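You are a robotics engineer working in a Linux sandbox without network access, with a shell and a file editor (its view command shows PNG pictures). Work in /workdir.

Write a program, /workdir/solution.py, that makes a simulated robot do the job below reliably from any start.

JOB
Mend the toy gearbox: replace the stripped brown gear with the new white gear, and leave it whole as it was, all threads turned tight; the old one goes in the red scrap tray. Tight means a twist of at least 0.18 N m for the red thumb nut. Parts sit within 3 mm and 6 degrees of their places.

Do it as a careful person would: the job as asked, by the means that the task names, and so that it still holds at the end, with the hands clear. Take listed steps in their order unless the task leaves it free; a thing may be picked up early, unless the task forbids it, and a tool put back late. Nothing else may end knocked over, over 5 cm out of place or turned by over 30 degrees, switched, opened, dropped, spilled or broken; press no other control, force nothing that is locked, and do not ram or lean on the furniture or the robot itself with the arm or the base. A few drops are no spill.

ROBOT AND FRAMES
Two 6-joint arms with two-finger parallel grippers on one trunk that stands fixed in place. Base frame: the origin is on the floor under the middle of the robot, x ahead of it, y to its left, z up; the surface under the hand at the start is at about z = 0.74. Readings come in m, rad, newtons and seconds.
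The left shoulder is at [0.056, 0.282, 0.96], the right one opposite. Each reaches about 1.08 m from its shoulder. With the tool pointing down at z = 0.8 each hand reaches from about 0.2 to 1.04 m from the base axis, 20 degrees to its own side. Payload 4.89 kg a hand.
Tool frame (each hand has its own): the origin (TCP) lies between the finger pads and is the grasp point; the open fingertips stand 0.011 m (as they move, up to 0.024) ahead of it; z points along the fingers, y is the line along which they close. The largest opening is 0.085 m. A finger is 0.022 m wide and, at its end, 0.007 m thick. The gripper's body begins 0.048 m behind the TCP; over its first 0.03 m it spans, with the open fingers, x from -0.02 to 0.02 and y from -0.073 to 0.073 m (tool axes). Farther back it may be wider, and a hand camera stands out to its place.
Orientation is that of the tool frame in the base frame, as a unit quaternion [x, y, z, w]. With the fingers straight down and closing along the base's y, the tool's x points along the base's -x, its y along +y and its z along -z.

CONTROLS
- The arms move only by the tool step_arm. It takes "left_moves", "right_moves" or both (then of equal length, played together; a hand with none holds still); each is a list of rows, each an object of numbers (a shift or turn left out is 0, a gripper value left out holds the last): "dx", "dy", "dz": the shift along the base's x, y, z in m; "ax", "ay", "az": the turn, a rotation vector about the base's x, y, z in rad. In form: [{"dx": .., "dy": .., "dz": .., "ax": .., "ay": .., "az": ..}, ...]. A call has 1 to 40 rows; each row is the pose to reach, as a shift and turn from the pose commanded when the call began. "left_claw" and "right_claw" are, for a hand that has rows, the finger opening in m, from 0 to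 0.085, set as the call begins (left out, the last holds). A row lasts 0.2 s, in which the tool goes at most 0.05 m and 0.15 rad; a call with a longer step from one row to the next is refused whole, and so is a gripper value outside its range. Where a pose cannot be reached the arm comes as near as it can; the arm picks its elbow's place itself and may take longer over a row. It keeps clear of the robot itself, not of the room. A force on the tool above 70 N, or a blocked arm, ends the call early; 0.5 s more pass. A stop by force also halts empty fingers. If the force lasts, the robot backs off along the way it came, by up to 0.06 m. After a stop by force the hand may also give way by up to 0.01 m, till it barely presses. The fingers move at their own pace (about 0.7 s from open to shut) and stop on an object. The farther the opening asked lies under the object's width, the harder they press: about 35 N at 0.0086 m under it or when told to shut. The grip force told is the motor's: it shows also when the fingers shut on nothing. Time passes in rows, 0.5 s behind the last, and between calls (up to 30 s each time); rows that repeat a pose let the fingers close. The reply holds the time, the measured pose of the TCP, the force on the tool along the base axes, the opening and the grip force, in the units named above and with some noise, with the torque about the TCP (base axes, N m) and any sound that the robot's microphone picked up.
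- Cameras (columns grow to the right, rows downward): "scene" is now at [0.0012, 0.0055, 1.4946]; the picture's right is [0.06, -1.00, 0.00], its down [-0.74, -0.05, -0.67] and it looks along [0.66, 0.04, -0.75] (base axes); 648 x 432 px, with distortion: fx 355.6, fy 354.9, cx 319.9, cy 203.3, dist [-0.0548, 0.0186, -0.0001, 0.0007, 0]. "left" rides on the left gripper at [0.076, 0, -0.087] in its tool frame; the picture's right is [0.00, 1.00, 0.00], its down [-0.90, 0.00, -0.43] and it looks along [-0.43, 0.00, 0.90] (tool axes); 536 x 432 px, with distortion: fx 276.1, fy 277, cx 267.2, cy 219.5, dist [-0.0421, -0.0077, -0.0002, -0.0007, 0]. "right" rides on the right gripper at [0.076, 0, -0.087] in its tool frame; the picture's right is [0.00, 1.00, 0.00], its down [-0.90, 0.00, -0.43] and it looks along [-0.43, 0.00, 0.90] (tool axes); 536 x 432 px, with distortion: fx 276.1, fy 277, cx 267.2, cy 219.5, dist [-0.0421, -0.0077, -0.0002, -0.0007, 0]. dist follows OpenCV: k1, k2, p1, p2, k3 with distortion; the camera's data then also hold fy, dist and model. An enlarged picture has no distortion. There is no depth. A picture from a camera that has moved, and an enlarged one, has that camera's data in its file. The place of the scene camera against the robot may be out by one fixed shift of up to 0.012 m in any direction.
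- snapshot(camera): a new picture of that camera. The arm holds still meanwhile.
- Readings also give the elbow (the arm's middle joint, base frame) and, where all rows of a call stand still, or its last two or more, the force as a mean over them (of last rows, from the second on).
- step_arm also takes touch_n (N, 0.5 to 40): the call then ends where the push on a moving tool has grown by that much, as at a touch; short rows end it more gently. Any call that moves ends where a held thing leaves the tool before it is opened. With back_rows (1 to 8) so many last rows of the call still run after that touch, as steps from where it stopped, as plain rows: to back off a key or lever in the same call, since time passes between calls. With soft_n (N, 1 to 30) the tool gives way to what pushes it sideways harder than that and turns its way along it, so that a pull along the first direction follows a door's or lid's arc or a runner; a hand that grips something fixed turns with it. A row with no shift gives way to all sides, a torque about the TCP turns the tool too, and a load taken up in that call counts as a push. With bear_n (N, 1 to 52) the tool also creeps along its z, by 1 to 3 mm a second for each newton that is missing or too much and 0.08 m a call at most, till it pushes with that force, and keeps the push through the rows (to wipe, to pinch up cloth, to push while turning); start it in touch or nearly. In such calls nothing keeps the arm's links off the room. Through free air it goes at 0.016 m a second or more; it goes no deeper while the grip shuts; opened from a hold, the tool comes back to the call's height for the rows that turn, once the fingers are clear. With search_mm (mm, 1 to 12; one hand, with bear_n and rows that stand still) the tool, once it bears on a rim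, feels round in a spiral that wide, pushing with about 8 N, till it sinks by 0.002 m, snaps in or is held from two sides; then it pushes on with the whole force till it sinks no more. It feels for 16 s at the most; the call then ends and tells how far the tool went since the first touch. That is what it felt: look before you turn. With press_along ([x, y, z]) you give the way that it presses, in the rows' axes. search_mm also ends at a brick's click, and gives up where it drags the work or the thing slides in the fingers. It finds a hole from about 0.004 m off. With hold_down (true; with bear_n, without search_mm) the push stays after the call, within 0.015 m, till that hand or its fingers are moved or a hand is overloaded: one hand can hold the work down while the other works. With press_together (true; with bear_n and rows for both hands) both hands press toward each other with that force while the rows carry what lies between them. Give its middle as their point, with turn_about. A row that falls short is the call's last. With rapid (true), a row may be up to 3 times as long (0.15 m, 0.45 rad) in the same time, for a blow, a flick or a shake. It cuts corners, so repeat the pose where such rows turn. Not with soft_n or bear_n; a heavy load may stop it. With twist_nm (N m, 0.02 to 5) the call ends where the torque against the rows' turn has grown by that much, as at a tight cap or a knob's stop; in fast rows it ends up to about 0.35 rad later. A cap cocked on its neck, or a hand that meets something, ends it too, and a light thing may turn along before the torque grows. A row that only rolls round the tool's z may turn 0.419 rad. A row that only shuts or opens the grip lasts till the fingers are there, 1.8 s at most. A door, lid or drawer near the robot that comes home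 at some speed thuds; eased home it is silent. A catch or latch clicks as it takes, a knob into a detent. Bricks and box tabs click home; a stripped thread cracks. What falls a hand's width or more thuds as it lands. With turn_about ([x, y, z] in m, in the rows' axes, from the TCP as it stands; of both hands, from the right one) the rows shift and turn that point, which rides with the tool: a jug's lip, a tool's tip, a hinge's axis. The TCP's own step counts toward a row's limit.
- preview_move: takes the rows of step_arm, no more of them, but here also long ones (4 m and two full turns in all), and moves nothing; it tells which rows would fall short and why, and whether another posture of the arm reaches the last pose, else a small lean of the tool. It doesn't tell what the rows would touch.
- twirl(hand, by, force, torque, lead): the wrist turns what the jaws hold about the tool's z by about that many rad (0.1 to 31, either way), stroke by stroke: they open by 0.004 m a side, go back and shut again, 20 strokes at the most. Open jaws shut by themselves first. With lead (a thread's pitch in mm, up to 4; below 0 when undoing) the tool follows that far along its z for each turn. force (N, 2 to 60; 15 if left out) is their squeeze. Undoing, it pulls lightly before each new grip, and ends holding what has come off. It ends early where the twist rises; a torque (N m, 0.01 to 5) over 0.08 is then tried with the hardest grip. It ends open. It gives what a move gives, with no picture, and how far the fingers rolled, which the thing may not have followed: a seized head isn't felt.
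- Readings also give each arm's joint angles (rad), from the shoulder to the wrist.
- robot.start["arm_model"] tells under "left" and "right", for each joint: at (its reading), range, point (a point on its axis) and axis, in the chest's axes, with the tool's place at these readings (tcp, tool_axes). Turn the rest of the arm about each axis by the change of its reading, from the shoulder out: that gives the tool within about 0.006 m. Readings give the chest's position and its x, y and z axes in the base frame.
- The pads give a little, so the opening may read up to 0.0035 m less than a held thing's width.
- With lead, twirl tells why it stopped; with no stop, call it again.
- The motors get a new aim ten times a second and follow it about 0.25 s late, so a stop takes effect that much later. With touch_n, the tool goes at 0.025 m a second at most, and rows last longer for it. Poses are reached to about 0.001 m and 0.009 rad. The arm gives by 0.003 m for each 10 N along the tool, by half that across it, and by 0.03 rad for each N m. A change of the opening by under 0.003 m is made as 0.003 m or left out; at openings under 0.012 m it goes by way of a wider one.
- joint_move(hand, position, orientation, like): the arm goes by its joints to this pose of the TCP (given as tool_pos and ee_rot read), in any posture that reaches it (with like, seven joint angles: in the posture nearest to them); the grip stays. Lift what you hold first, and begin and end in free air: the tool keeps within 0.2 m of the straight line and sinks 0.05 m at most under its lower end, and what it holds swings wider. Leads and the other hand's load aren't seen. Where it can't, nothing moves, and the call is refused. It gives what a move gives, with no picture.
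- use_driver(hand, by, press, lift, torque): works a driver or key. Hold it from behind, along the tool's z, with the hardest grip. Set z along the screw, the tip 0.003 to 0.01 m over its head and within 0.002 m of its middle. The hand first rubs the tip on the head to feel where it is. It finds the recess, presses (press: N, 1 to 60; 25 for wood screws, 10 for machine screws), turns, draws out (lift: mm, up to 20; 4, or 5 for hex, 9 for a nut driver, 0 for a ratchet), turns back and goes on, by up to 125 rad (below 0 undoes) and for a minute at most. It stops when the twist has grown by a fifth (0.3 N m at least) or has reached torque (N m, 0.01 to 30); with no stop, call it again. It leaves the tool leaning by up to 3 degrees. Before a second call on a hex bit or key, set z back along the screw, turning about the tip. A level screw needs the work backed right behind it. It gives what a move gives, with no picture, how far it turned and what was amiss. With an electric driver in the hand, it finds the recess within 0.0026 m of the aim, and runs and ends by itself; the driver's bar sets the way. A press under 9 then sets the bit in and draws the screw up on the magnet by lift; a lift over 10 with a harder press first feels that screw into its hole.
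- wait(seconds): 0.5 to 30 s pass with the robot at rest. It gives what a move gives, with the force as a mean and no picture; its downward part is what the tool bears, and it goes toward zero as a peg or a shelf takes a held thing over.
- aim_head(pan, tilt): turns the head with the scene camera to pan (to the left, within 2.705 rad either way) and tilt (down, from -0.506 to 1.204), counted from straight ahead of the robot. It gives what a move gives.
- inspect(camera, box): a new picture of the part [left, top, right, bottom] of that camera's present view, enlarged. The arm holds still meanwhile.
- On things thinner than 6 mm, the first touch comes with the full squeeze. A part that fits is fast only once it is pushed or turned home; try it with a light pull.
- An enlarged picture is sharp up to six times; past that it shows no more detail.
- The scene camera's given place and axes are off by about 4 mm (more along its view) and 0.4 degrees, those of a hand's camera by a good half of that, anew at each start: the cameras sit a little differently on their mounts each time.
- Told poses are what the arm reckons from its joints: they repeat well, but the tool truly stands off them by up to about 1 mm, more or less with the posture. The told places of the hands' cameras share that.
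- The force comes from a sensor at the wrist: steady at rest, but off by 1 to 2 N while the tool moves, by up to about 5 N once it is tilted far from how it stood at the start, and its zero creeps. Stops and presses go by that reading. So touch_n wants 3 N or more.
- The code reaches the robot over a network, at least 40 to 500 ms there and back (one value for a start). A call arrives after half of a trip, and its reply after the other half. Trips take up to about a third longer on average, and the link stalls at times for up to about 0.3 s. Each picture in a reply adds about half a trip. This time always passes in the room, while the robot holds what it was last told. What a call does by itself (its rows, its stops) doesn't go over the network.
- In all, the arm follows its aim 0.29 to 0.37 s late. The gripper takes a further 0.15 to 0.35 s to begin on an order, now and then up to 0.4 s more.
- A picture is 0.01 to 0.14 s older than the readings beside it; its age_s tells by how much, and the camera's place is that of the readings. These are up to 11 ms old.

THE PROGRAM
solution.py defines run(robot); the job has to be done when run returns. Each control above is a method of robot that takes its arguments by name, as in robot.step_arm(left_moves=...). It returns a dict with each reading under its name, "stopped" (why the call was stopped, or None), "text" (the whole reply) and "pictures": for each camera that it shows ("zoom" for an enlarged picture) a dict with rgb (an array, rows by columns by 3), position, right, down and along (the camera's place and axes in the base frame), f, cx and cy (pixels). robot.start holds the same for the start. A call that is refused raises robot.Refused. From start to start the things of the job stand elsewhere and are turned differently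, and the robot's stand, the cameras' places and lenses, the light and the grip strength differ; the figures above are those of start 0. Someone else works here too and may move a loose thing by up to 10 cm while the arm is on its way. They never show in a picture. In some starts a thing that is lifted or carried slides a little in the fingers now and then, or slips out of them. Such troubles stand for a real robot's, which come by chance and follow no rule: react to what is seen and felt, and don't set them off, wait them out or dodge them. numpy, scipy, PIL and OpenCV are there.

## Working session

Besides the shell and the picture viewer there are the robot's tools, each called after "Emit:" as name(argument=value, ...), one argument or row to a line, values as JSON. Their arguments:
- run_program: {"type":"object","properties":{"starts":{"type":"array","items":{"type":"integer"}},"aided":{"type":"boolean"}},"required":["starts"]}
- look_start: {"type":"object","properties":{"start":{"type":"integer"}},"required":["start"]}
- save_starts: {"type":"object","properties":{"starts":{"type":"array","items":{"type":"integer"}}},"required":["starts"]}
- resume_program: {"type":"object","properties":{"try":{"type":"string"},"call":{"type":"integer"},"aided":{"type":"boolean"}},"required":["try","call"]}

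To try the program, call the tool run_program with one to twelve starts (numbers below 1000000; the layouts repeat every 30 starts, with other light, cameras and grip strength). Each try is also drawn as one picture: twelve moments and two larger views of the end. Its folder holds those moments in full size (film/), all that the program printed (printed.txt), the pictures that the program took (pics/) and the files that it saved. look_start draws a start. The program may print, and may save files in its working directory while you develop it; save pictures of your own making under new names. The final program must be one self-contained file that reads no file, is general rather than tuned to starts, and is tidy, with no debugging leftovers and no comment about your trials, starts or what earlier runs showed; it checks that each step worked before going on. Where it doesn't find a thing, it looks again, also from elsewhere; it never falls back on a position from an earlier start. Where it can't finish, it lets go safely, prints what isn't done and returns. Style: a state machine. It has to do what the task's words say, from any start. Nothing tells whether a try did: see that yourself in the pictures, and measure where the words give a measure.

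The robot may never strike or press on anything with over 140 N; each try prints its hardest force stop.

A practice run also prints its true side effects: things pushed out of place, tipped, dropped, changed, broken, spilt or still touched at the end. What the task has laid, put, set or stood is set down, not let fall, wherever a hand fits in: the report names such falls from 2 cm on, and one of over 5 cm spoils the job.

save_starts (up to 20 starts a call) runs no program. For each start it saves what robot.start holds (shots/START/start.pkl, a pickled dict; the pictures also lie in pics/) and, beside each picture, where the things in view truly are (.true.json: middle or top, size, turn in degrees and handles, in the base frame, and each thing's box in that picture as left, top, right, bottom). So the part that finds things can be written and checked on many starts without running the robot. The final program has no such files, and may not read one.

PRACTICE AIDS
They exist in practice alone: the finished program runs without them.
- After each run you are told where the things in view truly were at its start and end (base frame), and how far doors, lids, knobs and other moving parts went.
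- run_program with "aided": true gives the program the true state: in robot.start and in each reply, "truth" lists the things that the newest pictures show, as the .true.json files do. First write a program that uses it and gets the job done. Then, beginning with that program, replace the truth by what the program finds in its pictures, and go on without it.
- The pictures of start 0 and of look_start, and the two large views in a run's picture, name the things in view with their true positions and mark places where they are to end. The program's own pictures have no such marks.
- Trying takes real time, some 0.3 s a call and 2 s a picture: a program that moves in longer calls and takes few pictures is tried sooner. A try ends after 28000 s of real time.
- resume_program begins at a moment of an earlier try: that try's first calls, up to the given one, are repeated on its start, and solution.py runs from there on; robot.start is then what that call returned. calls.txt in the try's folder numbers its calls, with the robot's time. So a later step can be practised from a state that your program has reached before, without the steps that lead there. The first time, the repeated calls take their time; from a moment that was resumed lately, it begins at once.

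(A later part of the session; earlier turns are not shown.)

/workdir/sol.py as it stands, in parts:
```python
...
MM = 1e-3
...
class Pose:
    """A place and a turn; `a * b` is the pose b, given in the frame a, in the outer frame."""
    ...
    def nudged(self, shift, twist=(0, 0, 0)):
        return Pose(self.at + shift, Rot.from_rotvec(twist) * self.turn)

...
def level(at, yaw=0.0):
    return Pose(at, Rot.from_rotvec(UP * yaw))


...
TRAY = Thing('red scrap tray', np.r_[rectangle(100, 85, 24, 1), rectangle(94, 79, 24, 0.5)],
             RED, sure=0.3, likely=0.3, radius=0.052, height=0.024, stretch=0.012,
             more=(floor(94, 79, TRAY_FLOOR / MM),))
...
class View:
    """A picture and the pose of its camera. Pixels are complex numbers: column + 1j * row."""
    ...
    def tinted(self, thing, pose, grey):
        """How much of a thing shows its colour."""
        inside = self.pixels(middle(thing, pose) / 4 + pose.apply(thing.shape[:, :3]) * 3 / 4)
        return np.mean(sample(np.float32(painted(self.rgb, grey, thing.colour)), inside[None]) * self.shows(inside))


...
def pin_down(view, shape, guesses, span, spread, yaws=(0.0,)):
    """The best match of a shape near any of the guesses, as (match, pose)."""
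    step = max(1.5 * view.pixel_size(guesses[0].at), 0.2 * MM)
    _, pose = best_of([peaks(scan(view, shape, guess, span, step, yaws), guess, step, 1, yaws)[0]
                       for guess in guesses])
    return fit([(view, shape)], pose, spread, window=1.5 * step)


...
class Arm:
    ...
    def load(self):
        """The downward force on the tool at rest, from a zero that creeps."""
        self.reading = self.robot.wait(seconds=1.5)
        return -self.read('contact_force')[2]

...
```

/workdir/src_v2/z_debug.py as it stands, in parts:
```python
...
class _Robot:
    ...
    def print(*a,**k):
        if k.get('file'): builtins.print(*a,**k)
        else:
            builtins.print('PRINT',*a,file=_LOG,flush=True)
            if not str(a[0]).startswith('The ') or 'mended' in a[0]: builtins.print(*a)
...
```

```bash
cd /workdir && sed -n 900,1315p solution.py
```

```text
            if TRAY in self.places and gap(TRAY, self.places[TRAY], place.at) < 0.01:
                poses.append(poses[0].nudged(TRAY_FLOOR * UP))
            if np.linalg.norm((place.at - self.seat(thing).at)[:2]) < 0.03:
                poses.append(self.seat(thing))
        return poses

    def standing(self, thing, pose):
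        """What a thing stands upright on, if it does."""
        support = min(self.supports(thing, pose), key=lambda other: abs(other.at[2] - pose.at[2]))
        return support if pose.tilt < 0.07 and abs(support.at[2] - pose.at[2]) < 3 * MM else None

    def recognise(self, thing, place, span=0.015):
        """A thing's pose from an enlarged picture, if it stands upright within `span` of a place."""
        poses, long = self.supports(thing, place), bool(thing.stretch)
        view = self.arm.zoom(np.vstack([spine(thing, pose) for pose in poses]), thing.radius + span)
        rise, tip = (0.0, 0.0) if thing is TRAY else (1.5 * MM, 0.02)    # the tray always lies flat on the table
        match, pose = pin_down(view, thing.shape, poses, span, (2 * MM, 2 * MM, rise, tip, tip, 0.02 * long),
                               np.arange(-0.2, 0.21, 0.02) if long else (0.0,))
        support = self.standing(thing, pose)
        see_through = thing is BRIDGE and self.on_gearbox(pose)
        if match < thing.sure or not support or not see_through and view.tinted(thing, pose, self.grey) < 0.3:
            return None
        sight = view.camera.at - pose.at
        upright = level(pose.at + sight * (support.at[2] - pose.at[2]) / sight[2], pose.yaw)
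        return fit([(view, thing.shape)], upright, (MM, MM, 0, 0, 0, 0.01 * long))[1]

    def study(self, thing, place):
        """A part's pose from enlarged pictures from three sides, however it lies near a place."""
        height = max(place.at[2] - self.table + 0.015, 0.03 * self.on_gearbox(place))
        clue, views = level(self.over(place.at, height), place.yaw), []
        for yaw in (1.9, 0, -1.9):
            x, y, _ = level(clue.at, yaw).apply([-0.05, 0, 0])
            self.travel(hand_at(self.over([min(x, self.gearbox.at[0] + 0.1), y], 0.2), yaw), claw=WIDE_OPEN)
            views.append(self.arm.zoom(spine(thing, clue), thing.radius + 0.025))
        match, pose = any_pose(views, thing, clue, self.grey)
        if not thing.more and pose.axis @ (self.places[NUT].axis if thing is NUT else UP) < 0:
            pose = pose * thing.overturned    # both its sides look alike
        return pose if match > thing.likely else None

    def examine(self, thing):
        """Looks down on the place where a thing should stand, and notes it if it is there."""
        place = self.places[thing]
        tool = hand_at(self.over(place.at, TRAVEL), self.yaw_for(thing, place))
        if self.arm.slack(tool.nudged(-0.03 * self.arm.outward(place.at))) < 0:
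            tool = self.arm.leaned_to_reach(tool, place.at, 0)
        self.travel(tool, None if self.held else WIDE_OPEN if thing is TRAY else thing.width + ELBOW_ROOM)
        pose = self.recognise(thing, place)
        if pose:
            self.places[thing] = pose
        return pose

    def clues(self, view, thing):
        """The likeliest places of a thing in a wide picture: on the table, or high up on the gearbox."""
        step, yaws = (2 * MM, np.arange(0, PI, 0.05)) if thing.stretch else (1.2 * MM, (0.0,))
        x, y, _ = self.places.get(thing, self.gearbox).at - self.gearbox.at
        found = []
        for height, span, count in ((0, 0.36, 3), (0.042, 0.11, 1)):
            centre, cells = level(self.over(self.gearbox.at, height)), int(span / step)
            edges = scan(view, exact(thing.shape), centre, span, step, yaws)
            colour = view.share(centre.nudged(0.6 * thing.height * UP), cells, step, self.grey, thing.colour,
                                thing.radius / 2)
            line = np.arange(-cells, cells + 1) * step
            near_last_place = 1 + np.exp(-(np.hypot(line[None] - x, line[:, None] - y) / 0.2) ** 2)
            found += peaks((np.maximum(edges, 0) + 0.15) * (colour + 0.2) * near_last_place, centre, step, count, yaws)
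        return [pose for _, pose in sorted(found, key=lambda clue: -clue[0])]

    def find(self, thing):
        """Looks for a thing where it should be, and then all over the table."""
        last = self.places.get(thing)
        if last and last.tilt < 0.5 and self.examine(thing):
            return self.places[thing]
        looks = [self.recognise] if thing is TRAY else [self.study] if last else [self.recognise, self.study]
        for look, vantage in product(looks, VANTAGES):
            for clue in self.clues(self.overlook(vantage), thing):
                pose = look(thing, clue)
                if pose:
                    self.places[thing] = pose
                    if self.standing(thing, pose):
                        self.examine(thing)
                    return self.places[thing]
        raise GiveUp(f'the {thing.name} is not to be found')

    def sight_posts(self):
        """Notes where the stud and the pin stand now: the case has some play on its plate."""
        between = level(self.gearbox.apply([PIN_X / 2, 0, 0.105]), self.work_yaw)
        self.travel(hand_at(between.apply([self.arm.mount.at[0], 0, 0]), self.work_yaw), 0.06)
        view = self.arm.zoom(self.gearbox.apply([[0, 0, STUD_TOP], [PIN_X, 0, PIN_TOP]]), 0.008)
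        match, pose = pin_down(view, POSTS, [self.gearbox], 2.5 * MM, (MM, MM, 0, 0, 0, 0.004))
        if match > 0.5:
            self.places[GEARBOX] = pose

    def look_in_hand(self):
        """Notes how the part sits in the fingers, which let it tip only about the line on which they close."""
        part, guess = self.part, self.held
        view = self.arm.zoom(spine(part, self.arm.pose * guess), part.radius + 0.008)
        view.camera = self.arm.mount    # from here on, all is in the tool's frame
        guesses = [guess * Pose(z * MM * UP) for z in (0, 1.5, 3, -1.5, -3, -4.5, -6)]
        guesses += [guess * Pose([x, 0, 0]) for x in np.linspace(-0.08, 0.08, 11) if part.stretch]
        turn = 0.02 * bool(part.stretch)
        match, pose = pin_down(view, part.shape, guesses, 0.008, (2 * MM, 2 * MM, 2 * MM, 0, 0.03, turn))
        if np.linalg.norm(shortest_turn(guess.axis, pose.axis)) < 0.03:
            straight = pose.swung(pose.apply(part.height * UP), shortest_turn(pose.axis, guess.axis))
            match, pose = fit([(view, part.shape)], straight, (MM, MM, MM, 0, 0, turn), 0.3 * MM)
        if match < 0.6 * part.sure:
            raise Setback(f'the {part.name} sits badly in the fingers')
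        self.held = pose

    # ------------------------------------------------------------------ taking and leaving a part

    def room(self, points):
        """How far points lie from the known things, but for the part at hand."""
        return np.min([gap(thing, pose, points) for thing, pose in self.places.items() if thing is not self.part], 0)

    def surroundings(self):
        """Points all over the known things and under them, but for the part at hand."""
        points = np.vstack([cloud(thing, pose) for thing, pose in self.places.items() if thing is not self.part])
        return np.vstack([points[points[:, 2] > self.table + drop] - drop * UP for drop in np.arange(0, 0.06, 0.012)])

    def plan_grasp(self, pose):
        """The best way to take the part: clear of all else, within reach, and such that it can be set upright."""
        arm, around, liked = self.arm, self.surroundings(), self.yaw_for(self.part, pose)

        def awkwardness(grasp):
            tool = grasp.tool
            lean, yaw = lean_and_yaw(tool)
            x, _, z = tool.turn.inv().apply(pose.axis)
            camera_drop = -tool.turn.apply([1, 0, 0])[2]
            return (grasp.drawback + 0.5 * np.linalg.norm(lean) + 0.3 * abs(nearest(yaw, liked) - liked)
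                    + (STOOP - LEAN) * (x < 0 and -z < np.cos(LEAN)) + 10 * max(camera_drop - 0.4, 0)
                    + 10 * (abs(arm.coordinates(tool)[5] - arm.neutral(tool.at)) > 2.7)
                    + 50 * max(tool.apply([0.11, 0, -0.07])[0] - max(self.gearbox.at[0] + 0.1, tool.at[0] + 0.02), 0)
                    + 200 * max(3 * MM - arm.slack(tool.nudged(0.02 * UP)), 0)
                    + 400 * max(self.table + MM - grasp.lowest(), 0)
                    + sum(np.linalg.norm(tool.at - miss.at) < 0.012 and (tool.turn * miss.turn.inv()).magnitude() < 0.4
                          for miss in self.misses))

        best, least = None, np.inf
        for cost, grasp in sorted(((awkwardness(grasp), grasp) for grasp in grasps(self.part, pose)),
                                  key=lambda option: option[0]):
            if cost >= least:
                break
            cost += 400 * grasp.intrusion(around)
            if cost < least:
                best, least = grasp, cost
        if least > 12:
            raise Setback(f'there is no way to take the {self.part.name}')
        return best

    def comes_free(self):
        """Lifts the fingers by a little, and tells by the weight whether the case stays behind."""
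        start, before = self.arm.pose, self.arm.load()
        self.arm.move(start.nudged(0.0035 * UP))
        if self.arm.load() - before < CASE_WEIGHT / 2:
            return True
        self.arm.move(start)
        return False

    def holding(self):
        """Whether the part is still in hand; after it has fallen the fingers may shut on something thinner."""
        return bool(self.held) and self.arm.opening > self.girth - 0.004

    def confirm_hold(self):
        if not self.holding():
            raise Setback(f'the {self.part.name} slipped out of the fingers')

    def held_well(self):
        """Whether the part is held by its top, straight and in the middle."""
        return (self.held.tilt > PI - 0.08 and abs(self.arm.opening - self.part.width) < 0.004
                and np.hypot(*self.held.at[:2]) < 0.012)

    def lowering(self, spot):
        """The hand as it sets the part down on a spot, as upright as the hand may lean."""
        part, tool = self.part, hand_at(spot.at, spot.yaw)
        righting = shortest_turn((tool * self.held).axis, UP)
        limit = STOOP if self.held.axis[0] > 3 * abs(self.held.axis[1]) else LEAN
        tool = tool.nudged(0, righting * limit / max(np.linalg.norm(righting), limit))
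        tool = tool.nudged(spot.at + part.height / 2 * UP - middle(part, tool * self.held))
        tool = self.arm.leaned_to_reach(tool, spot.at, 0.035)
        grasp = Grasp(tool, self.arm.opening, self.arm.opening + ELBOW_ROOM, 0)
        lowest = min(cloud(part, tool * self.held)[:, 2].min(), grasp.lowest())
        return replace(grasp, tool=tool.nudged((spot.at[2] - lowest) * UP))

    def free_spot(self):
        """The handiest place with bare table all round the part and room for the hand."""
        part, taken = self.part, self.spots[::3, ::3][self.bare[::3, ::3] <= 2 * MAP_STEP]
        around = np.r_[self.surroundings(), np.insert(taken, 2, self.table + CLUTTER, axis=1)]
        room = np.minimum(self.bare, self.room(self.spots))
        heading = np.array([np.sin(self.work_yaw), np.cos(self.work_yaw)])
        least = np.min([ndimage.shift(room, s * heading / MAP_STEP, order=0)
                        for s in np.linspace(-part.stretch, part.stretch, 13 if part.stretch else 1)], axis=0)
        offset = self.spots - self.gearbox.at[:2]
        wanted = part.radius + (0.028 if self.held_well() else 0.045)
        cost = (np.linalg.norm(offset + [0.05, 0], axis=-1) + 10 * np.maximum(wanted - least, 0)
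                + 3 * np.maximum(offset[..., 0], 0)
                + 3 * np.maximum(np.linalg.norm(self.spots - self.arm.base[:2], axis=-1) - 0.86, 0))
        roomy = least > part.radius + 0.01
        for point in self.spots[roomy][np.argsort(cost[roomy])[::25]]:
            spot = level(self.over(point, 0), self.work_yaw)
            if not self.lowering(spot).intrusion(around):
                return spot
        raise GiveUp(f'there is no room for the {part.name}')

    def set_down(self, spot):
        """Lowers the part till it stands, and lets go."""
        arm, tool = self.arm, self.lowering(spot).tool
        self.travel(tool.nudged(0.035 * UP))
        touched = arm.sink(tool.nudged(-0.01 * UP), 3.5)
        self.confirm_hold()
        if not touched or arm.pose.at[2] > tool.at[2] + 0.012:
            self.bare[np.linalg.norm(self.spots - spot.at[:2], axis=-1) < 0.03] = 0
            raise Setback(f'the {self.part.name} found no footing')
        self.let_go()

    def let_go(self):
        """Opens the fingers and draws them back. A gear that fell is not trusted to be upright."""
        arm, part = self.arm, self.part
        if self.held:
            pose = arm.pose * self.held
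            self.places[part] = pose * part.overturned if part.more and not self.holding() else pose
            self.held = None
        if arm.opening > 2 * MM and arm.read('grasp_force') > 5:
            arm.grip(min(arm.opening + ELBOW_ROOM, WIDE_OPEN))
        arm.move(arm.within_reach(arm.pose * Pose(-0.03 * UP)), pace=0.01)

    def empty_hand(self):
        if self.holding():
            self.arm.move(self.arm.within_reach(self.arm.pose.nudged(0.015 * UP)), pace=0.005)
            self.set_down(self.free_spot())
        else:
            self.let_go()

    # ------------------------------------------------------------------ one step of the job

    def prepare(self):
        """Makes sure of the place where the part is to go."""
        if self.goal == SCRAP:
            self.find(TRAY)
        elif self.goal == MOUNT:
            self.sight_posts()
        return self.seek

    def seek(self):
        pose = self.find(self.part)
        if self.arrived(pose):
            return self.tighten if self.steps[0] == (NUT, MOUNT) else self.next_step
        on_stud = pose.tilt < 0.2 and np.linalg.norm((pose.at - self.gearbox.at)[:2]) < 4 * MM
        return self.unscrew if self.part is NUT and on_stud else self.pick_up

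    def seated(self, part, pose):
        seat = self.seat(part)
        askew = abs(nearest(pose.yaw, seat.yaw, PI) - seat.yaw) if part.stretch else 0.0
        return np.linalg.norm(pose.at - seat.at) < 3 * MM and max(pose.tilt, askew) < 0.06

    def arrived(self, pose):
        part = self.part
        if self.goal == MOUNT:
            return self.seated(part, pose)
        if self.goal == SCRAP:
            inside = self.places[TRAY].inverse().apply(middle(part, pose))
            return bool(np.all(np.abs(inside) < [0.036, 0.03, 0.026]))
        return bool(self.standing(part, pose)) and self.room(spine(part, pose)).min() > part.radius + 0.006

    def at_nut(self):
        """The pose from which the fingers reach the nut all along its thread."""
        return hand_at(self.seat(NUT).at + (0.005 + FINGER) * UP, lean_and_yaw(self.arm.pose)[1])

    def unscrew(self):
        """Turns the nut all along its thread, and tells by the weight whether it is free."""
        arm, opening = self.arm, NUT.width + 0.013
        if self.seated(NUT, self.places[NUT]):
            self.places[GEARBOX] = level(self.over(self.places[NUT].at, 0), self.gearbox.yaw)
        self.travel(hand_at(self.over(self.gearbox.at, TRAVEL), self.work_yaw), claw=opening)
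        for turns in (THREAD_TURNS, 2, 2, 2):
            for _ in range(turns):
                arm.move(self.at_nut(), claw=opening)
                arm.twirl(by=-2 * PI, force=20)
            arm.move(self.at_nut(), claw=opening)
            arm.grip(0.0)
            if abs(arm.opening - NUT.width) > 0.004:
                raise Setback('the fingers missed the nut')
            if self.comes_free():
                break
        else:
            raise Setback('the nut does not come off')
        self.held, self.girth = Pose((0, 0, FINGER), DOWN), arm.opening
        arm.move(arm.pose.nudged(0.012 * UP), pace=0.004)
        return self.carry

    def pick_up(self):
        arm, part, pose = self.arm, self.part, self.places[self.part]
        grasp = self.plan_grasp(pose)
        tool, way = grasp.tool, grasp.tool.axis
        heights, clear = cloud(part, pose)[:, 2], self.table + (STUD_TOP if self.on_gearbox(pose) else TRAY.height)
        self.travel(tool.nudged((max(heights.max(), clear) + 0.008 - grasp.lowest()) / way[2] * way), grasp.opening)
        self.misses.append(tool)
        if arm.sink(tool, 5, way) and (tool.at - arm.pose.at) @ way > 2 * MM:
            raise Setback(f'the fingers met something at the {part.name}')
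        arm.grip(0.0)
        if abs(arm.opening - grasp.width) > 0.005:
            raise Setback(f'the fingers missed the {part.name}')
        held = arm.pose.inverse() * pose
        if self.on_gearbox(pose) and not self.seated(part, pose) and not self.comes_free():
            raise Setback(f'the {part.name} is stuck')
        self.held, self.girth = held, arm.opening
        self.misses.pop()
        arm.move(arm.within_reach(arm.pose.nudged(max(clear + 0.004 - heights.min(), 0.012) * UP)), pace=0.005)
        return self.carry

    def carry(self):
        """A part that is not held well is first stood on the table, to be taken anew."""
        self.confirm_hold()
        if self.held_well():
            self.look_in_hand()
        if self.goal == ASIDE or not self.held_well():
            return self.put_aside
        return self.scrap if self.goal == SCRAP else self.mount

    def put_aside(self):
        self.set_down(self.free_spot())
        return self.check

    def scrap(self):
        tray = self.examine(TRAY)
        if not tray:
            raise Setback('the scrap tray is not to be seen in its place')
        self.set_down(level(tray.at + TRAY_FLOOR * UP, self.yaw_for(TRAY, tray)))
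        return self.check

    def mount(self):
        """Threads the part onto its post and takes it down to its seat."""
        arm, part, seat = self.arm, self.part, self.seat(self.part)
        top = self.table + part.post
        home = self.table + THREAD_START if part is NUT else seat.at[2]

        def holding_at(z):
            yaw = (hand_at(seat.at, seat.yaw) * self.held).yaw
            if part.stretch:
                yaw = nearest(seat.yaw, yaw, PI)
            return level(np.r_[seat.at[:2], z], yaw) * self.held.inverse()

        def foot():
            return (arm.pose * self.held).at[2]

        self.travel(holding_at(top + 0.011))
        for miss in FEELERS:
            self.confirm_hold()
            self.look_in_hand()
            seat = self.seat(part) * Pose([miss.real, miss.imag, 0])
            arm.move(holding_at(top + 0.005), pace=0.005)
            arm.sink(holding_at(home - 0.004), 5)
            for force in (6, 7, 8, 10):
                if home + 1.2 * MM < foot() < top and self.holding():
                    arm.sink(arm.pose.nudged((home - 0.004 - foot()) * UP), force)
            self.confirm_hold()
            if foot() < home + 1.5 * MM:
                break
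            arm.move(arm.pose.nudged((top + 0.01 - foot()) * UP), pace=0.005)
        else:
            raise Setback(f'the {part.name} does not go onto its post')
        if part is not NUT:
            self.let_go()
            return self.check
        arm.sink(arm.pose.nudged(-0.006 * UP), 8)
        self.places[NUT], self.held = arm.pose * self.held, None
        return self.tighten

    def tighten(self):
        """A nut that lies at its seat and only spins there is the wrong way up for the thread."""
        arm, seat, was_seated = self.arm, self.seat(NUT), self.seated(NUT, self.places[NUT])
        if arm.opening > NUT.width + 0.004:
            arm.move(self.at_nut())
        for _ in range(4 if was_seated else THREAD_TURNS + 2):
            stop = arm.twirl(by=2 * PI, force=15, lead=1.0, torque=TIGHT)
            arm.move(self.at_nut(), claw=NUT.width + 0.013)
            if stop:
                break
        self.places[NUT] = seat * NUT.overturned if was_seated and not stop else seat
        if 'torque asked' not in stop:
            raise Setback('the nut does not get tight')
        return self.check

    def check(self):
        if not self.arrived(self.find(self.part)):
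            raise Setback(f'the {self.part.name} is not {self.goal} yet')
        return self.next_step

    def next_step(self):
        print(f'The {self.part.name} is {self.goal}.')
        self.steps.pop(0)
        self.rounds, self.misses = 0, []
        return self.prepare if self.steps else self.finish

    def recover(self):
        """Empties the hand and lifts it clear; the step then begins anew."""
        print(f'Trying again: {self.trouble}.')
        if not self.arm:
            return self.locate
        self.empty_hand()
        return self.prepare if NUT in self.places else self.survey

    def finish(self):
        with suppress(Setback, self.robot.Refused):
            self.overlook(VANTAGES[0])
        print('The gearbox is mended.')

    def give_up(self):
        print(f'Stopping: {self.trouble}.')
        if self.arm:
            for action in (self.empty_hand, self.let_go, lambda: self.overlook(VANTAGES[0])):
                with suppress(Setback, GiveUp, self.robot.Refused):
                    action()
        print('Not done: ' + '; '.join(f'{part.name} {goal}' for part, goal in dict.fromkeys(self.steps)) + '.')


def run(robot):
    Mender(robot).run()
```

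```bash
cd /workdir && cat t31.py; cat ed.py; cat mk.sh; cat ends.py
```

```text
import glob,pickle,numpy as np
from sol import *
rng=np.random.default_rng(0);out=[];false=[]
for d in sorted(glob.glob('runs/02[689]*')+glob.glob('runs/03[012]*')+glob.glob('runs/043*')):
    P=pickle.load(open(d+'/views.pkl','rb'));n=0
    for v in P['views']:
        if 'recognise' not in v['by'] or TRAY.name not in v['truth'] or not ('scrap' in v['by'] or 'prepare' in v['by']): continue
        t=v['truth'][TRAY.name];true=level(np.r_[t['centre'][:2],P['table']],np.radians(t['yaw']))
        view=View(v['pic'],Pose(v['cam'][0],Rot.from_quat(v['cam'][1])))
        def go(pl): return pin_down(view,TRAY.shape,[pl],0.015,(2*MM,2*MM,0,0,0,.02),np.arange(-.2,.21,.02))
        m,p=go(true.nudged(np.r_[rng.normal(0,.002,2),0]))
        out.append((round(m,2),round(np.linalg.norm(p.at-true.at)*1e3,1),'hand' if 'scrap' in v['by'] else 'free',d[5:]))
        if 'scrap' in v['by']:
            for r in (.025,.04,.06):
                a=rng.uniform(0,6.3);m,p=go(true.nudged(r*np.array([np.cos(a),np.sin(a),0])))
                false.append((round(m,2),round(np.linalg.norm(p.at-true.at)*1e3),round(view.tinted(TRAY,p,P['grey']),2)))
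print(len(out),'lowest',sorted(out)[:6]);print('worst place',sorted(out,key=lambda o:-o[1])[:6])
print('tray moved: accepted',[f for f in sorted(false,key=lambda f:-f[1]) if f[0]>.3 and f[2]>.3 and f[1]>6],'of',len(false))
def sub(path,*pairs):
    p='/workdir/src/'+path;s=open(p).read()
    for a,b in zip(pairs[::2],pairs[1::2]):
        assert s.count(a)==1,(s.count(a),a)
        s=s.replace(a,b)
    open(p,'w').write(s)
#!/bin/bash
# mk.sh [debug [script]]
cd /workdir; cat src/a_head.py src/b_vision.py src/c_arm.py src/d_job.py > sol.py
if [ -n "$1" ]; then cat sol.py src/z_debug.py $2 > solution.py; else cp sol.py solution.py; fi
python3 -m py_compile solution.py && wc -l sol.py
import sys,glob
from PIL import Image,ImageDraw
ds=sorted(sum([glob.glob('runs/%s*'%p) for p in sys.argv[1:]],[]))
W,H=380,306
im=Image.new('RGB',(W*5,H*2*((len(ds)+4)//5)))
for i,d in enumerate(ds):
    wide=[f for f in sorted(glob.glob(d+'/pics/*_right.png'))][-1]
    z=sorted(glob.glob(d+'/pics/*_zoom.png'))
    for k,f in enumerate((wide,z[-3])):
        p=Image.open(f).convert('RGB')
        if k==0: p=p.crop((60,20,476,355))
        p=p.resize((W,H),Image.LANCZOS);ImageDraw.Draw(p).text((3,3),d[5:]+' '+f.split('/')[-1],fill='yellow')
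        im.paste(p,(W*(i%5),H*(2*(i//5)+k)))
im.save('my/ends_%s.png'%sys.argv[1])
```

```bash
cd /workdir && cat > t32.py <<'E'
import glob,pickle,numpy as np
from sol import *
rng=np.random.default_rng(0);out=[];false=[]
for d in sorted(glob.glob('runs/02[689]*')+glob.glob('runs/03[012]*')+glob.glob('runs/043*')):
    P=pickle.load(open(d+'/views.pkl','rb'));n=0
    for v in P['views']:
        if 'recognise' not in v['by'] or TRAY.name not in v['truth'] or not ('scrap' in v['by'] or 'prepare' in v['by']): continue
        t=v['truth'][TRAY.name];true=level(np.r_[t['centre'][:2],P['table']],np.radians(t['yaw']))
        view=View(v['pic'],Pose(v['cam'][0],Rot.from_quat(v['cam'][1])))
        def go(pl): return pin_down(view,TRAY.shape,[pl],0.015,(2*MM,2*MM,0,0,0,.02),np.arange(-.2,.21,.02))
        kind='hand' if 'scrap' in v['by'] else 'near' if 'examine' in v['by'] else 'far'
        m,p=go(true.nudged(np.r_[rng.normal(0,.002,2),0]))
        out.append((kind,m,np.linalg.norm(p.at-true.at)*1e3,view.tinted(TRAY,p,P['grey']),d[5:],v['by']))
        for r in (.02,.03,.045,.06,.08):
            a=rng.uniform(0,6.3);g=true.nudged(r*np.array([np.cos(a),np.sin(a),0]));m,p=go(g)
            false.append((kind,r,m,np.linalg.norm(p.at-true.at)*1e3,np.linalg.norm(p.at-g.at)*1e3,view.tinted(TRAY,p,P['grey'])))
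pickle.dump((out,false),open('my/t32.pkl','wb'))
for k in ('hand','near','far'):
    a=np.array([o[1:4] for o in out if o[0]==k])
    if len(a): print(k,len(a),'m',np.percentile(a[:,0],[0,5,50,100]).round(2),'err',np.percentile(a[:,1],[50,95,100]).round(1),'tint',np.percentile(a[:,2],[0,5,50]).round(2))
    f=np.array([o[1:] for o in false if o[0]==k and o[3]>6])
    if len(f):
        print('  false',len(f),'m',np.percentile(f[:,1],[50,90,100]).round(2))
        for th in (.3,.4,.5,.6):
            s=f[(f[:,1]>th)&(f[:,4]>.3)]
            print('   th',th,len(s),'err',np.sort(s[:,2])[::-1][:6].round(),'least shift',np.sort(s[:,3])[:6].round())
print(sorted(out,key=lambda o:o[1])[:6])
E
time python3 t32.py
```

```text
hand 46 m [0.43 0.55 0.69 0.76] err [1.  3.1 3.4] tint [0.65 0.7  0.73]
  false 190 m [0.19 0.44 0.68]
   th 0.3 46 err [47. 44. 35. 31. 31. 30.] least shift [11. 12. 13. 13. 13. 13.]
   th 0.4 23 err [30. 30. 27. 17. 16. 16.] least shift [11. 13. 14. 14. 15. 15.]
   th 0.5 12 err [16. 16. 16. 16. 15. 15.] least shift [11. 14. 14. 15. 15. 15.]
   th 0.6 1 err [9.] least shift [11.]
near 92 m [0.58 0.74 0.89 0.93] err [0.8 1.5 2.6] tint [0.69 0.95 1.  ]
  false 389 m [0.21 0.5  0.69]
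   th 0.3 112 err [46. 45. 45. 44. 31. 30.] least shift [ 5.  6.  6.  9. 10. 10.]
   th 0.4 70 err [30. 30. 29. 29. 29. 29.] least shift [ 5.  9. 10. 10. 11. 11.]
   th 0.5 40 err [17. 16. 16. 16. 16. 16.] least shift [ 5.  9. 12. 13. 13. 13.]
   th 0.6 19 err [16. 16. 16. 16. 16. 16.] least shift [ 5. 13. 13. 14. 14. 14.]
far 48 m [0.62 0.77 0.86 0.95] err [ 1.   2.4 13.2] tint [0.91 0.96 1.  ]
  false 205 m [0.18 0.52 0.84]
   th 0.3 52 err [46. 45. 44. 43. 31. 30.] least shift [ 3.  9.  9.  9. 11. 11.]
   th 0.4 40 err [30. 30. 29. 27. 19. 18.] least shift [ 3.  9.  9.  9. 11. 11.]
   th 0.5 24 err [18. 17. 16. 16. 16. 16.] least shift [ 9.  9.  9. 11. 12. 12.]
   th 0.6 15 err [18. 17. 16. 14. 12. 12.] least shift [ 9.  9.  9. 11. 12. 12.]
[('hand', np.float64(0.42850189902632835), np.float64(0.6965254216108078), np.float32(0.6517024), '028_start49', ['scrap', 'examine', 'recognise']), ('hand', np.float64(0.5038150076575164), np.float64(1.4223643909154267), np.float32(0.76119405), '029_start55', ['scrap', 'examine', 'recognise']), ('hand', np.float64(0.5505536306734787), np.float64(0.6160256086268412), np.float32(0.71268654), '031_start95', ['scrap', 'examine', 'recognise']), ('hand', np.float64(0.5534130216439613), np.float64(1.643430213138762), np.float32(0.7427778), '026_start30', ['scrap', 'examine', 'recognise']), ('near', np.float64(0.5835876454045381), np.float64(0.6512541792308782), np.float32(1.0), '028_start49', ['prepare', 'find', 'examine', 'recognise']), ('hand', np.float64(0.5860675481287416), np.float64(0.5449832869189773), np.float32(0.7164179), '026_start35', ['scrap', 'examine', 'recognise'])]
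real	2m54.651s
user	2m53.027s
sys	0m0.973s
```

```bash
cd /workdir && python3 ends.py 038 && python3 ends.py 040 && ls runs | tail -20
```

```text
038_start134
038_start135
038_start136
038_start137
038_start138
038_start139
039_start139
040_start140
040_start141
040_start142
040_start143
040_start144
040_start145
040_start146
040_start147
040_start148
040_start149
041_start147
042_start148
043_start142
```

```bash
cd /workdir && cat inj.py; echo ------; cat src/z_debug.py; echo -----; cat moved.py
```

```text
# slip injection
_SALT,_COUNT=1,2
def _setup(m):
    rng=np.random.default_rng(int(abs(m.robot.start['right_tool_pos'][0])*1e4)+1000*_SALT)
    todo=[STEPS[i] for i in rng.choice(8,_COUNT,replace=False)]
    when={s:rng.uniform() for s in todo}; calls={s:int(rng.choice([0,1,1,1])) for s in todo}
    play=Arm.play
    def g(arm,poses,claw=None,**o):
        s=m.steps[0] if m.steps else None
        if m.held and s in when and len(poses)>5 and not o:
            calls[s]-=1
            if calls[s]<0:
                k=max(1,int(when.pop(s)*len(poses)))
                r=play(arm,poses[:k])
                if r: return r
                log('INJECT',s[0].name,(arm.pose.at-m.gearbox.at)*1e3);_NOTES.append('inj '+s[0].name.split()[-2]+' '+s[1][:5])
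                play(arm,[arm.pose],arm.opening+0.012);play(arm,[arm.pose],0.0)
                if not m.holding(): return 'the held thing left the tool'
                return play(arm,poses[k:],claw) if poses[k:] else None
        return play(arm,poses,claw,**o)
    Arm.play=g
------


# ======== debug harness
import pickle, time, traceback
np.set_printoptions(precision=2, suppress=True, linewidth=200)
_LOG=open('log.txt','w'); _T={}; _VIEWS=[]; _M=[None]; _NOW=[0]
def log(*a): print('%6.1f'%_NOW[0],*a,file=_LOG,flush=True)
def _learn(r):
    for t in r.get('truth') or []: _T[t['name']]=t
    if 'time' in r: _NOW[0]=r['time']
class _Robot:
    def __init__(s,r): s.r=r;s.start=r.start;s.Refused=r.Refused;_learn(r.start)
    def __getattr__(s,k):
        f=getattr(s.r,k)
        def g(**kw):
            r=f(**kw);_learn(r);m=_M[0];side=m.arm.side if m.arm else 'right'
            if k in('step_arm','twirl'):
                o={a:b for a,b in kw.items() if not a.endswith('_moves')};n=len(kw.get(side+'_moves',[]))
                log('     ',k,n,o,np.array(r[side+'_tool_pos'])*1e3,'F',r[side+'_contact_force'],'w %.1f'%(r[side+'_grip_width']*1e3),(r['stopped'] or '')[:60],r.get('fingers rolled',''),*[l for l in r['text'].split('\n') if 'sound' in l or 'reach' in l])
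            return r
        return g
def _truth(name):
    t=_T.get(name if name!='gearbox' else 'gearbox case')
    return t
def _err(thing,pose):
    t=_truth(thing.name)
    if pose is None or t is None: return 'truth %s'%(t and (t['centre'],t['tilt'],t['yaw']),)
    c=pose.apply(UP*(thing.height/2 if thing is not GEARBOX else .036))
    return 'err %s tilt %.1f/%s yaw %.1f/%s at %s'%((c-t['centre'])*1e3,np.degrees(pose.tilt),t['tilt'],np.degrees(pose.yaw),t['yaw'],t['centre'])
def _wrap(cls,name,after):
    f=getattr(cls,name)
    def g(*a,**k):
        r=f(*a,**k);after(r,*a);return r
    g.__name__=name;setattr(cls,name,g)
def _keep(v,arm,*a):
    _VIEWS.append(dict(pic=v.picture,cam=(v.camera.at,v.camera.turn.as_quat()),tool=(arm.pose.at,arm.pose.turn.as_quat()),truth=dict(_T),t=_NOW[0],by=[f.name for f in traceback.extract_stack()[-7:-2] if f.name!='g'],part=_M[0].part.name if _M[0].steps else None))
_wrap(Arm,'zoom',_keep);_wrap(Arm,'snapshot',_keep)
_pd=pin_down
def pin_down(*a,**k):
    r=_pd(*a,**k);log('   pin_down v%d match %.2f'%(len(_VIEWS)-1,r[0]),r[1].at*1e3,'tilt %.1f'%np.degrees(r[1].tilt));return r
_wrap(Mender,'recognise',lambda r,m,th,*a:log('  RECOG' if r else '  NORECOG',th.name,_err(th,r)))
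_wrap(Mender,'study',lambda r,m,th,c:log('  STUDY' if r else '  NOSTUDY',th.name,'clue',(c.at-m.gearbox.at)[:2]*1e3,_err(th,r)))
_ap=any_pose
def any_pose(*a,**k):
    r=_ap(*a,**k);log('   pin_down v%d match %.2f'%(len(_VIEWS)-1,r[0]));return r
def _plog(r,m,pose):
    l,y=lean_and_yaw(r.tool);h=r.tool.inverse()*pose
    log('  PLAN',m.part.name,'at',(pose.at-m.gearbox.at)*1e3,'lean',np.degrees(l[:2]).round(),'yaw %.0f w %.0f/%.0f'%(np.degrees(y),r.width*1e3,r.opening*1e3),'held',h.at*1e3,h.axis,'intr %.1f low %.1f'%(r.intrusion(m.surroundings())*1e3,(r.lowest()-m.table)*1e3))
    _PLANS.append(dict(part=m.part.name,table=m.table,side=m.arm.side,places={t.name:(p.at,p.turn.as_quat()) for t,p in m.places.items()},t=_NOW[0]))
_PLANS=[]
_wrap(Mender,'plan_grasp',_plog)
_wrap(Mender,'look_in_hand',lambda r,m:log('  HAND',m.part.name,m.held.at*1e3,_err(m.part,m.arm.pose*m.held)))
_wrap(Mender,'sight_posts',lambda r,m:log('  POSTS',_err(GEARBOX,m.gearbox)))
_wrap(Mender,'survey',lambda r,m:log('  SURVEY',_err(GEARBOX,m.gearbox)))
_wrap(Mender,'calibrate',lambda r,m:log('  CAL table %.2f'%(m.table*1e3),m.arm.mount.at*1e3,_err(GEARBOX,m.gearbox)))
_wrap(Mender,'free_spot',lambda r,m:log('  SPOT',m.part.name,(r.at-m.gearbox.at)*1e3))
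def _trace(name):
    f=getattr(Mender,name)
    def g(m):
        log('STATE',name,m.steps[0][0].name if m.steps else '',m.trouble if name in('recover','give_up') else '');return f(m)
    setattr(Mender,name,g)
for _n in 'locate survey calibrate prepare seek unscrew pick_up carry put_aside scrap mount tighten check recover finish give_up review'.split():
    if hasattr(Mender,_n): _trace(_n)
_NOTES=[]
def _verdict():
    if not _T: return ''
    bad=[];g=np.array(_T['gearbox case']['centre'])
    for n,o in ((NUT.name,(0,0,.027)),(BRIDGE.name,(0,0,.015)),(BLUE_GEAR.name,(0,0,-.008)),(NEW_GEAR.name,(0,.0335,-.013))):
        t=_T.get(n)
        if not t or np.linalg.norm(np.array(t['centre'])-g-o)>.002 or min(t['tilt'],180-t['tilt'] if n in(NUT.name,BRIDGE.name) else 99)>3: bad.append(n)
        elif t['tilt']>90: _NOTES.append(n+' flipped')
    if np.linalg.norm(np.array(_T[OLD_GEAR.name]['centre'])-_T.get(TRAY.name,{'centre':[0,0,0]})['centre'])>.04: bad.append('old')
    return 'BAD %s'%bad if bad else 'ok'
def run(robot):
    global print
    import builtins
    def print(*a,**k):
        if k.get('file'): builtins.print(*a,**k)
        else:
            builtins.print('PRINT',*a,file=_LOG,flush=True)
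            if not str(a[0]).startswith('The ') or 'mended' in a[0]: builtins.print(*a)
    m=_M[0]=Mender(_Robot(robot))
    if '_setup' in globals(): _setup(m)
    try:
        _script(m) if '_script' in globals() else m.run()
    except Exception:
        print(traceback.format_exc())
    log('END',*['%s %s t%s y%s|'%(n,_T[n]['centre'],_T[n]['tilt'],_T[n]['yaw']) for n in ['gearbox case']+[t.name for t in (NUT,BRIDGE,BLUE_GEAR,NEW_GEAR,OLD_GEAR,TRAY)] if n in _T],'cpu %.0f'%time.process_time())
    print('VERDICT',_verdict(),'t=%.0f'%_NOW[0],_NOTES)
    pickle.dump(dict(views=_VIEWS,grey=m.grey,bare=m.bare,table=m.table,plans=_PLANS),open('views.pkl','wb'))
-----
import pickle,sys,numpy as np
for d in sys.argv[1:]:
    M=pickle.load(open(d+'/meta.pkl','rb')); prev={}; out=[]
    for m in M:
        for n in ('red thumb nut','clear bridge','blue gear','stripped brown gear','new white gear','red scrap tray'):
            t=m['truth'].get(n)
            if not t: continue
            c=np.array(t['centre'])
            if n in prev and np.linalg.norm(c-prev[n])>0.004 and n not in m['tag'] and 'nut' not in m['tag']: out.append('%s: %s %s->%s'%(m['tag'],n,prev[n],c))
            prev[n]=c
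    H={}
    for m in M:
        w=m['tag'].split(' ',1)
        if w[0] in('grip','lift','over','above','carried') and w[1] in m['truth']:
            from scipy.spatial.transform import Rotation as Rot
            q=m['q'];R=Rot.from_rotvec([q[4],q[5],0])*Rot.from_rotvec([0,0,q[3]])*Rot.from_quat([0,1,0,0])
            h=R.inv().apply(np.array(m['truth'][w[1]]['centre'])-q[:3])*1e3
            if w[0]=='grip':H[w[1]]=h
            elif w[1] in H and np.linalg.norm(h-H[w[1]])>1.6: out.append('SLIDE %s %s -> %s tilt %s'%(m['tag'],H[w[1]].round(1),h.round(1),m['truth'][w[1]]['tilt']))
    print(d,*out,sep='\n    ')
```

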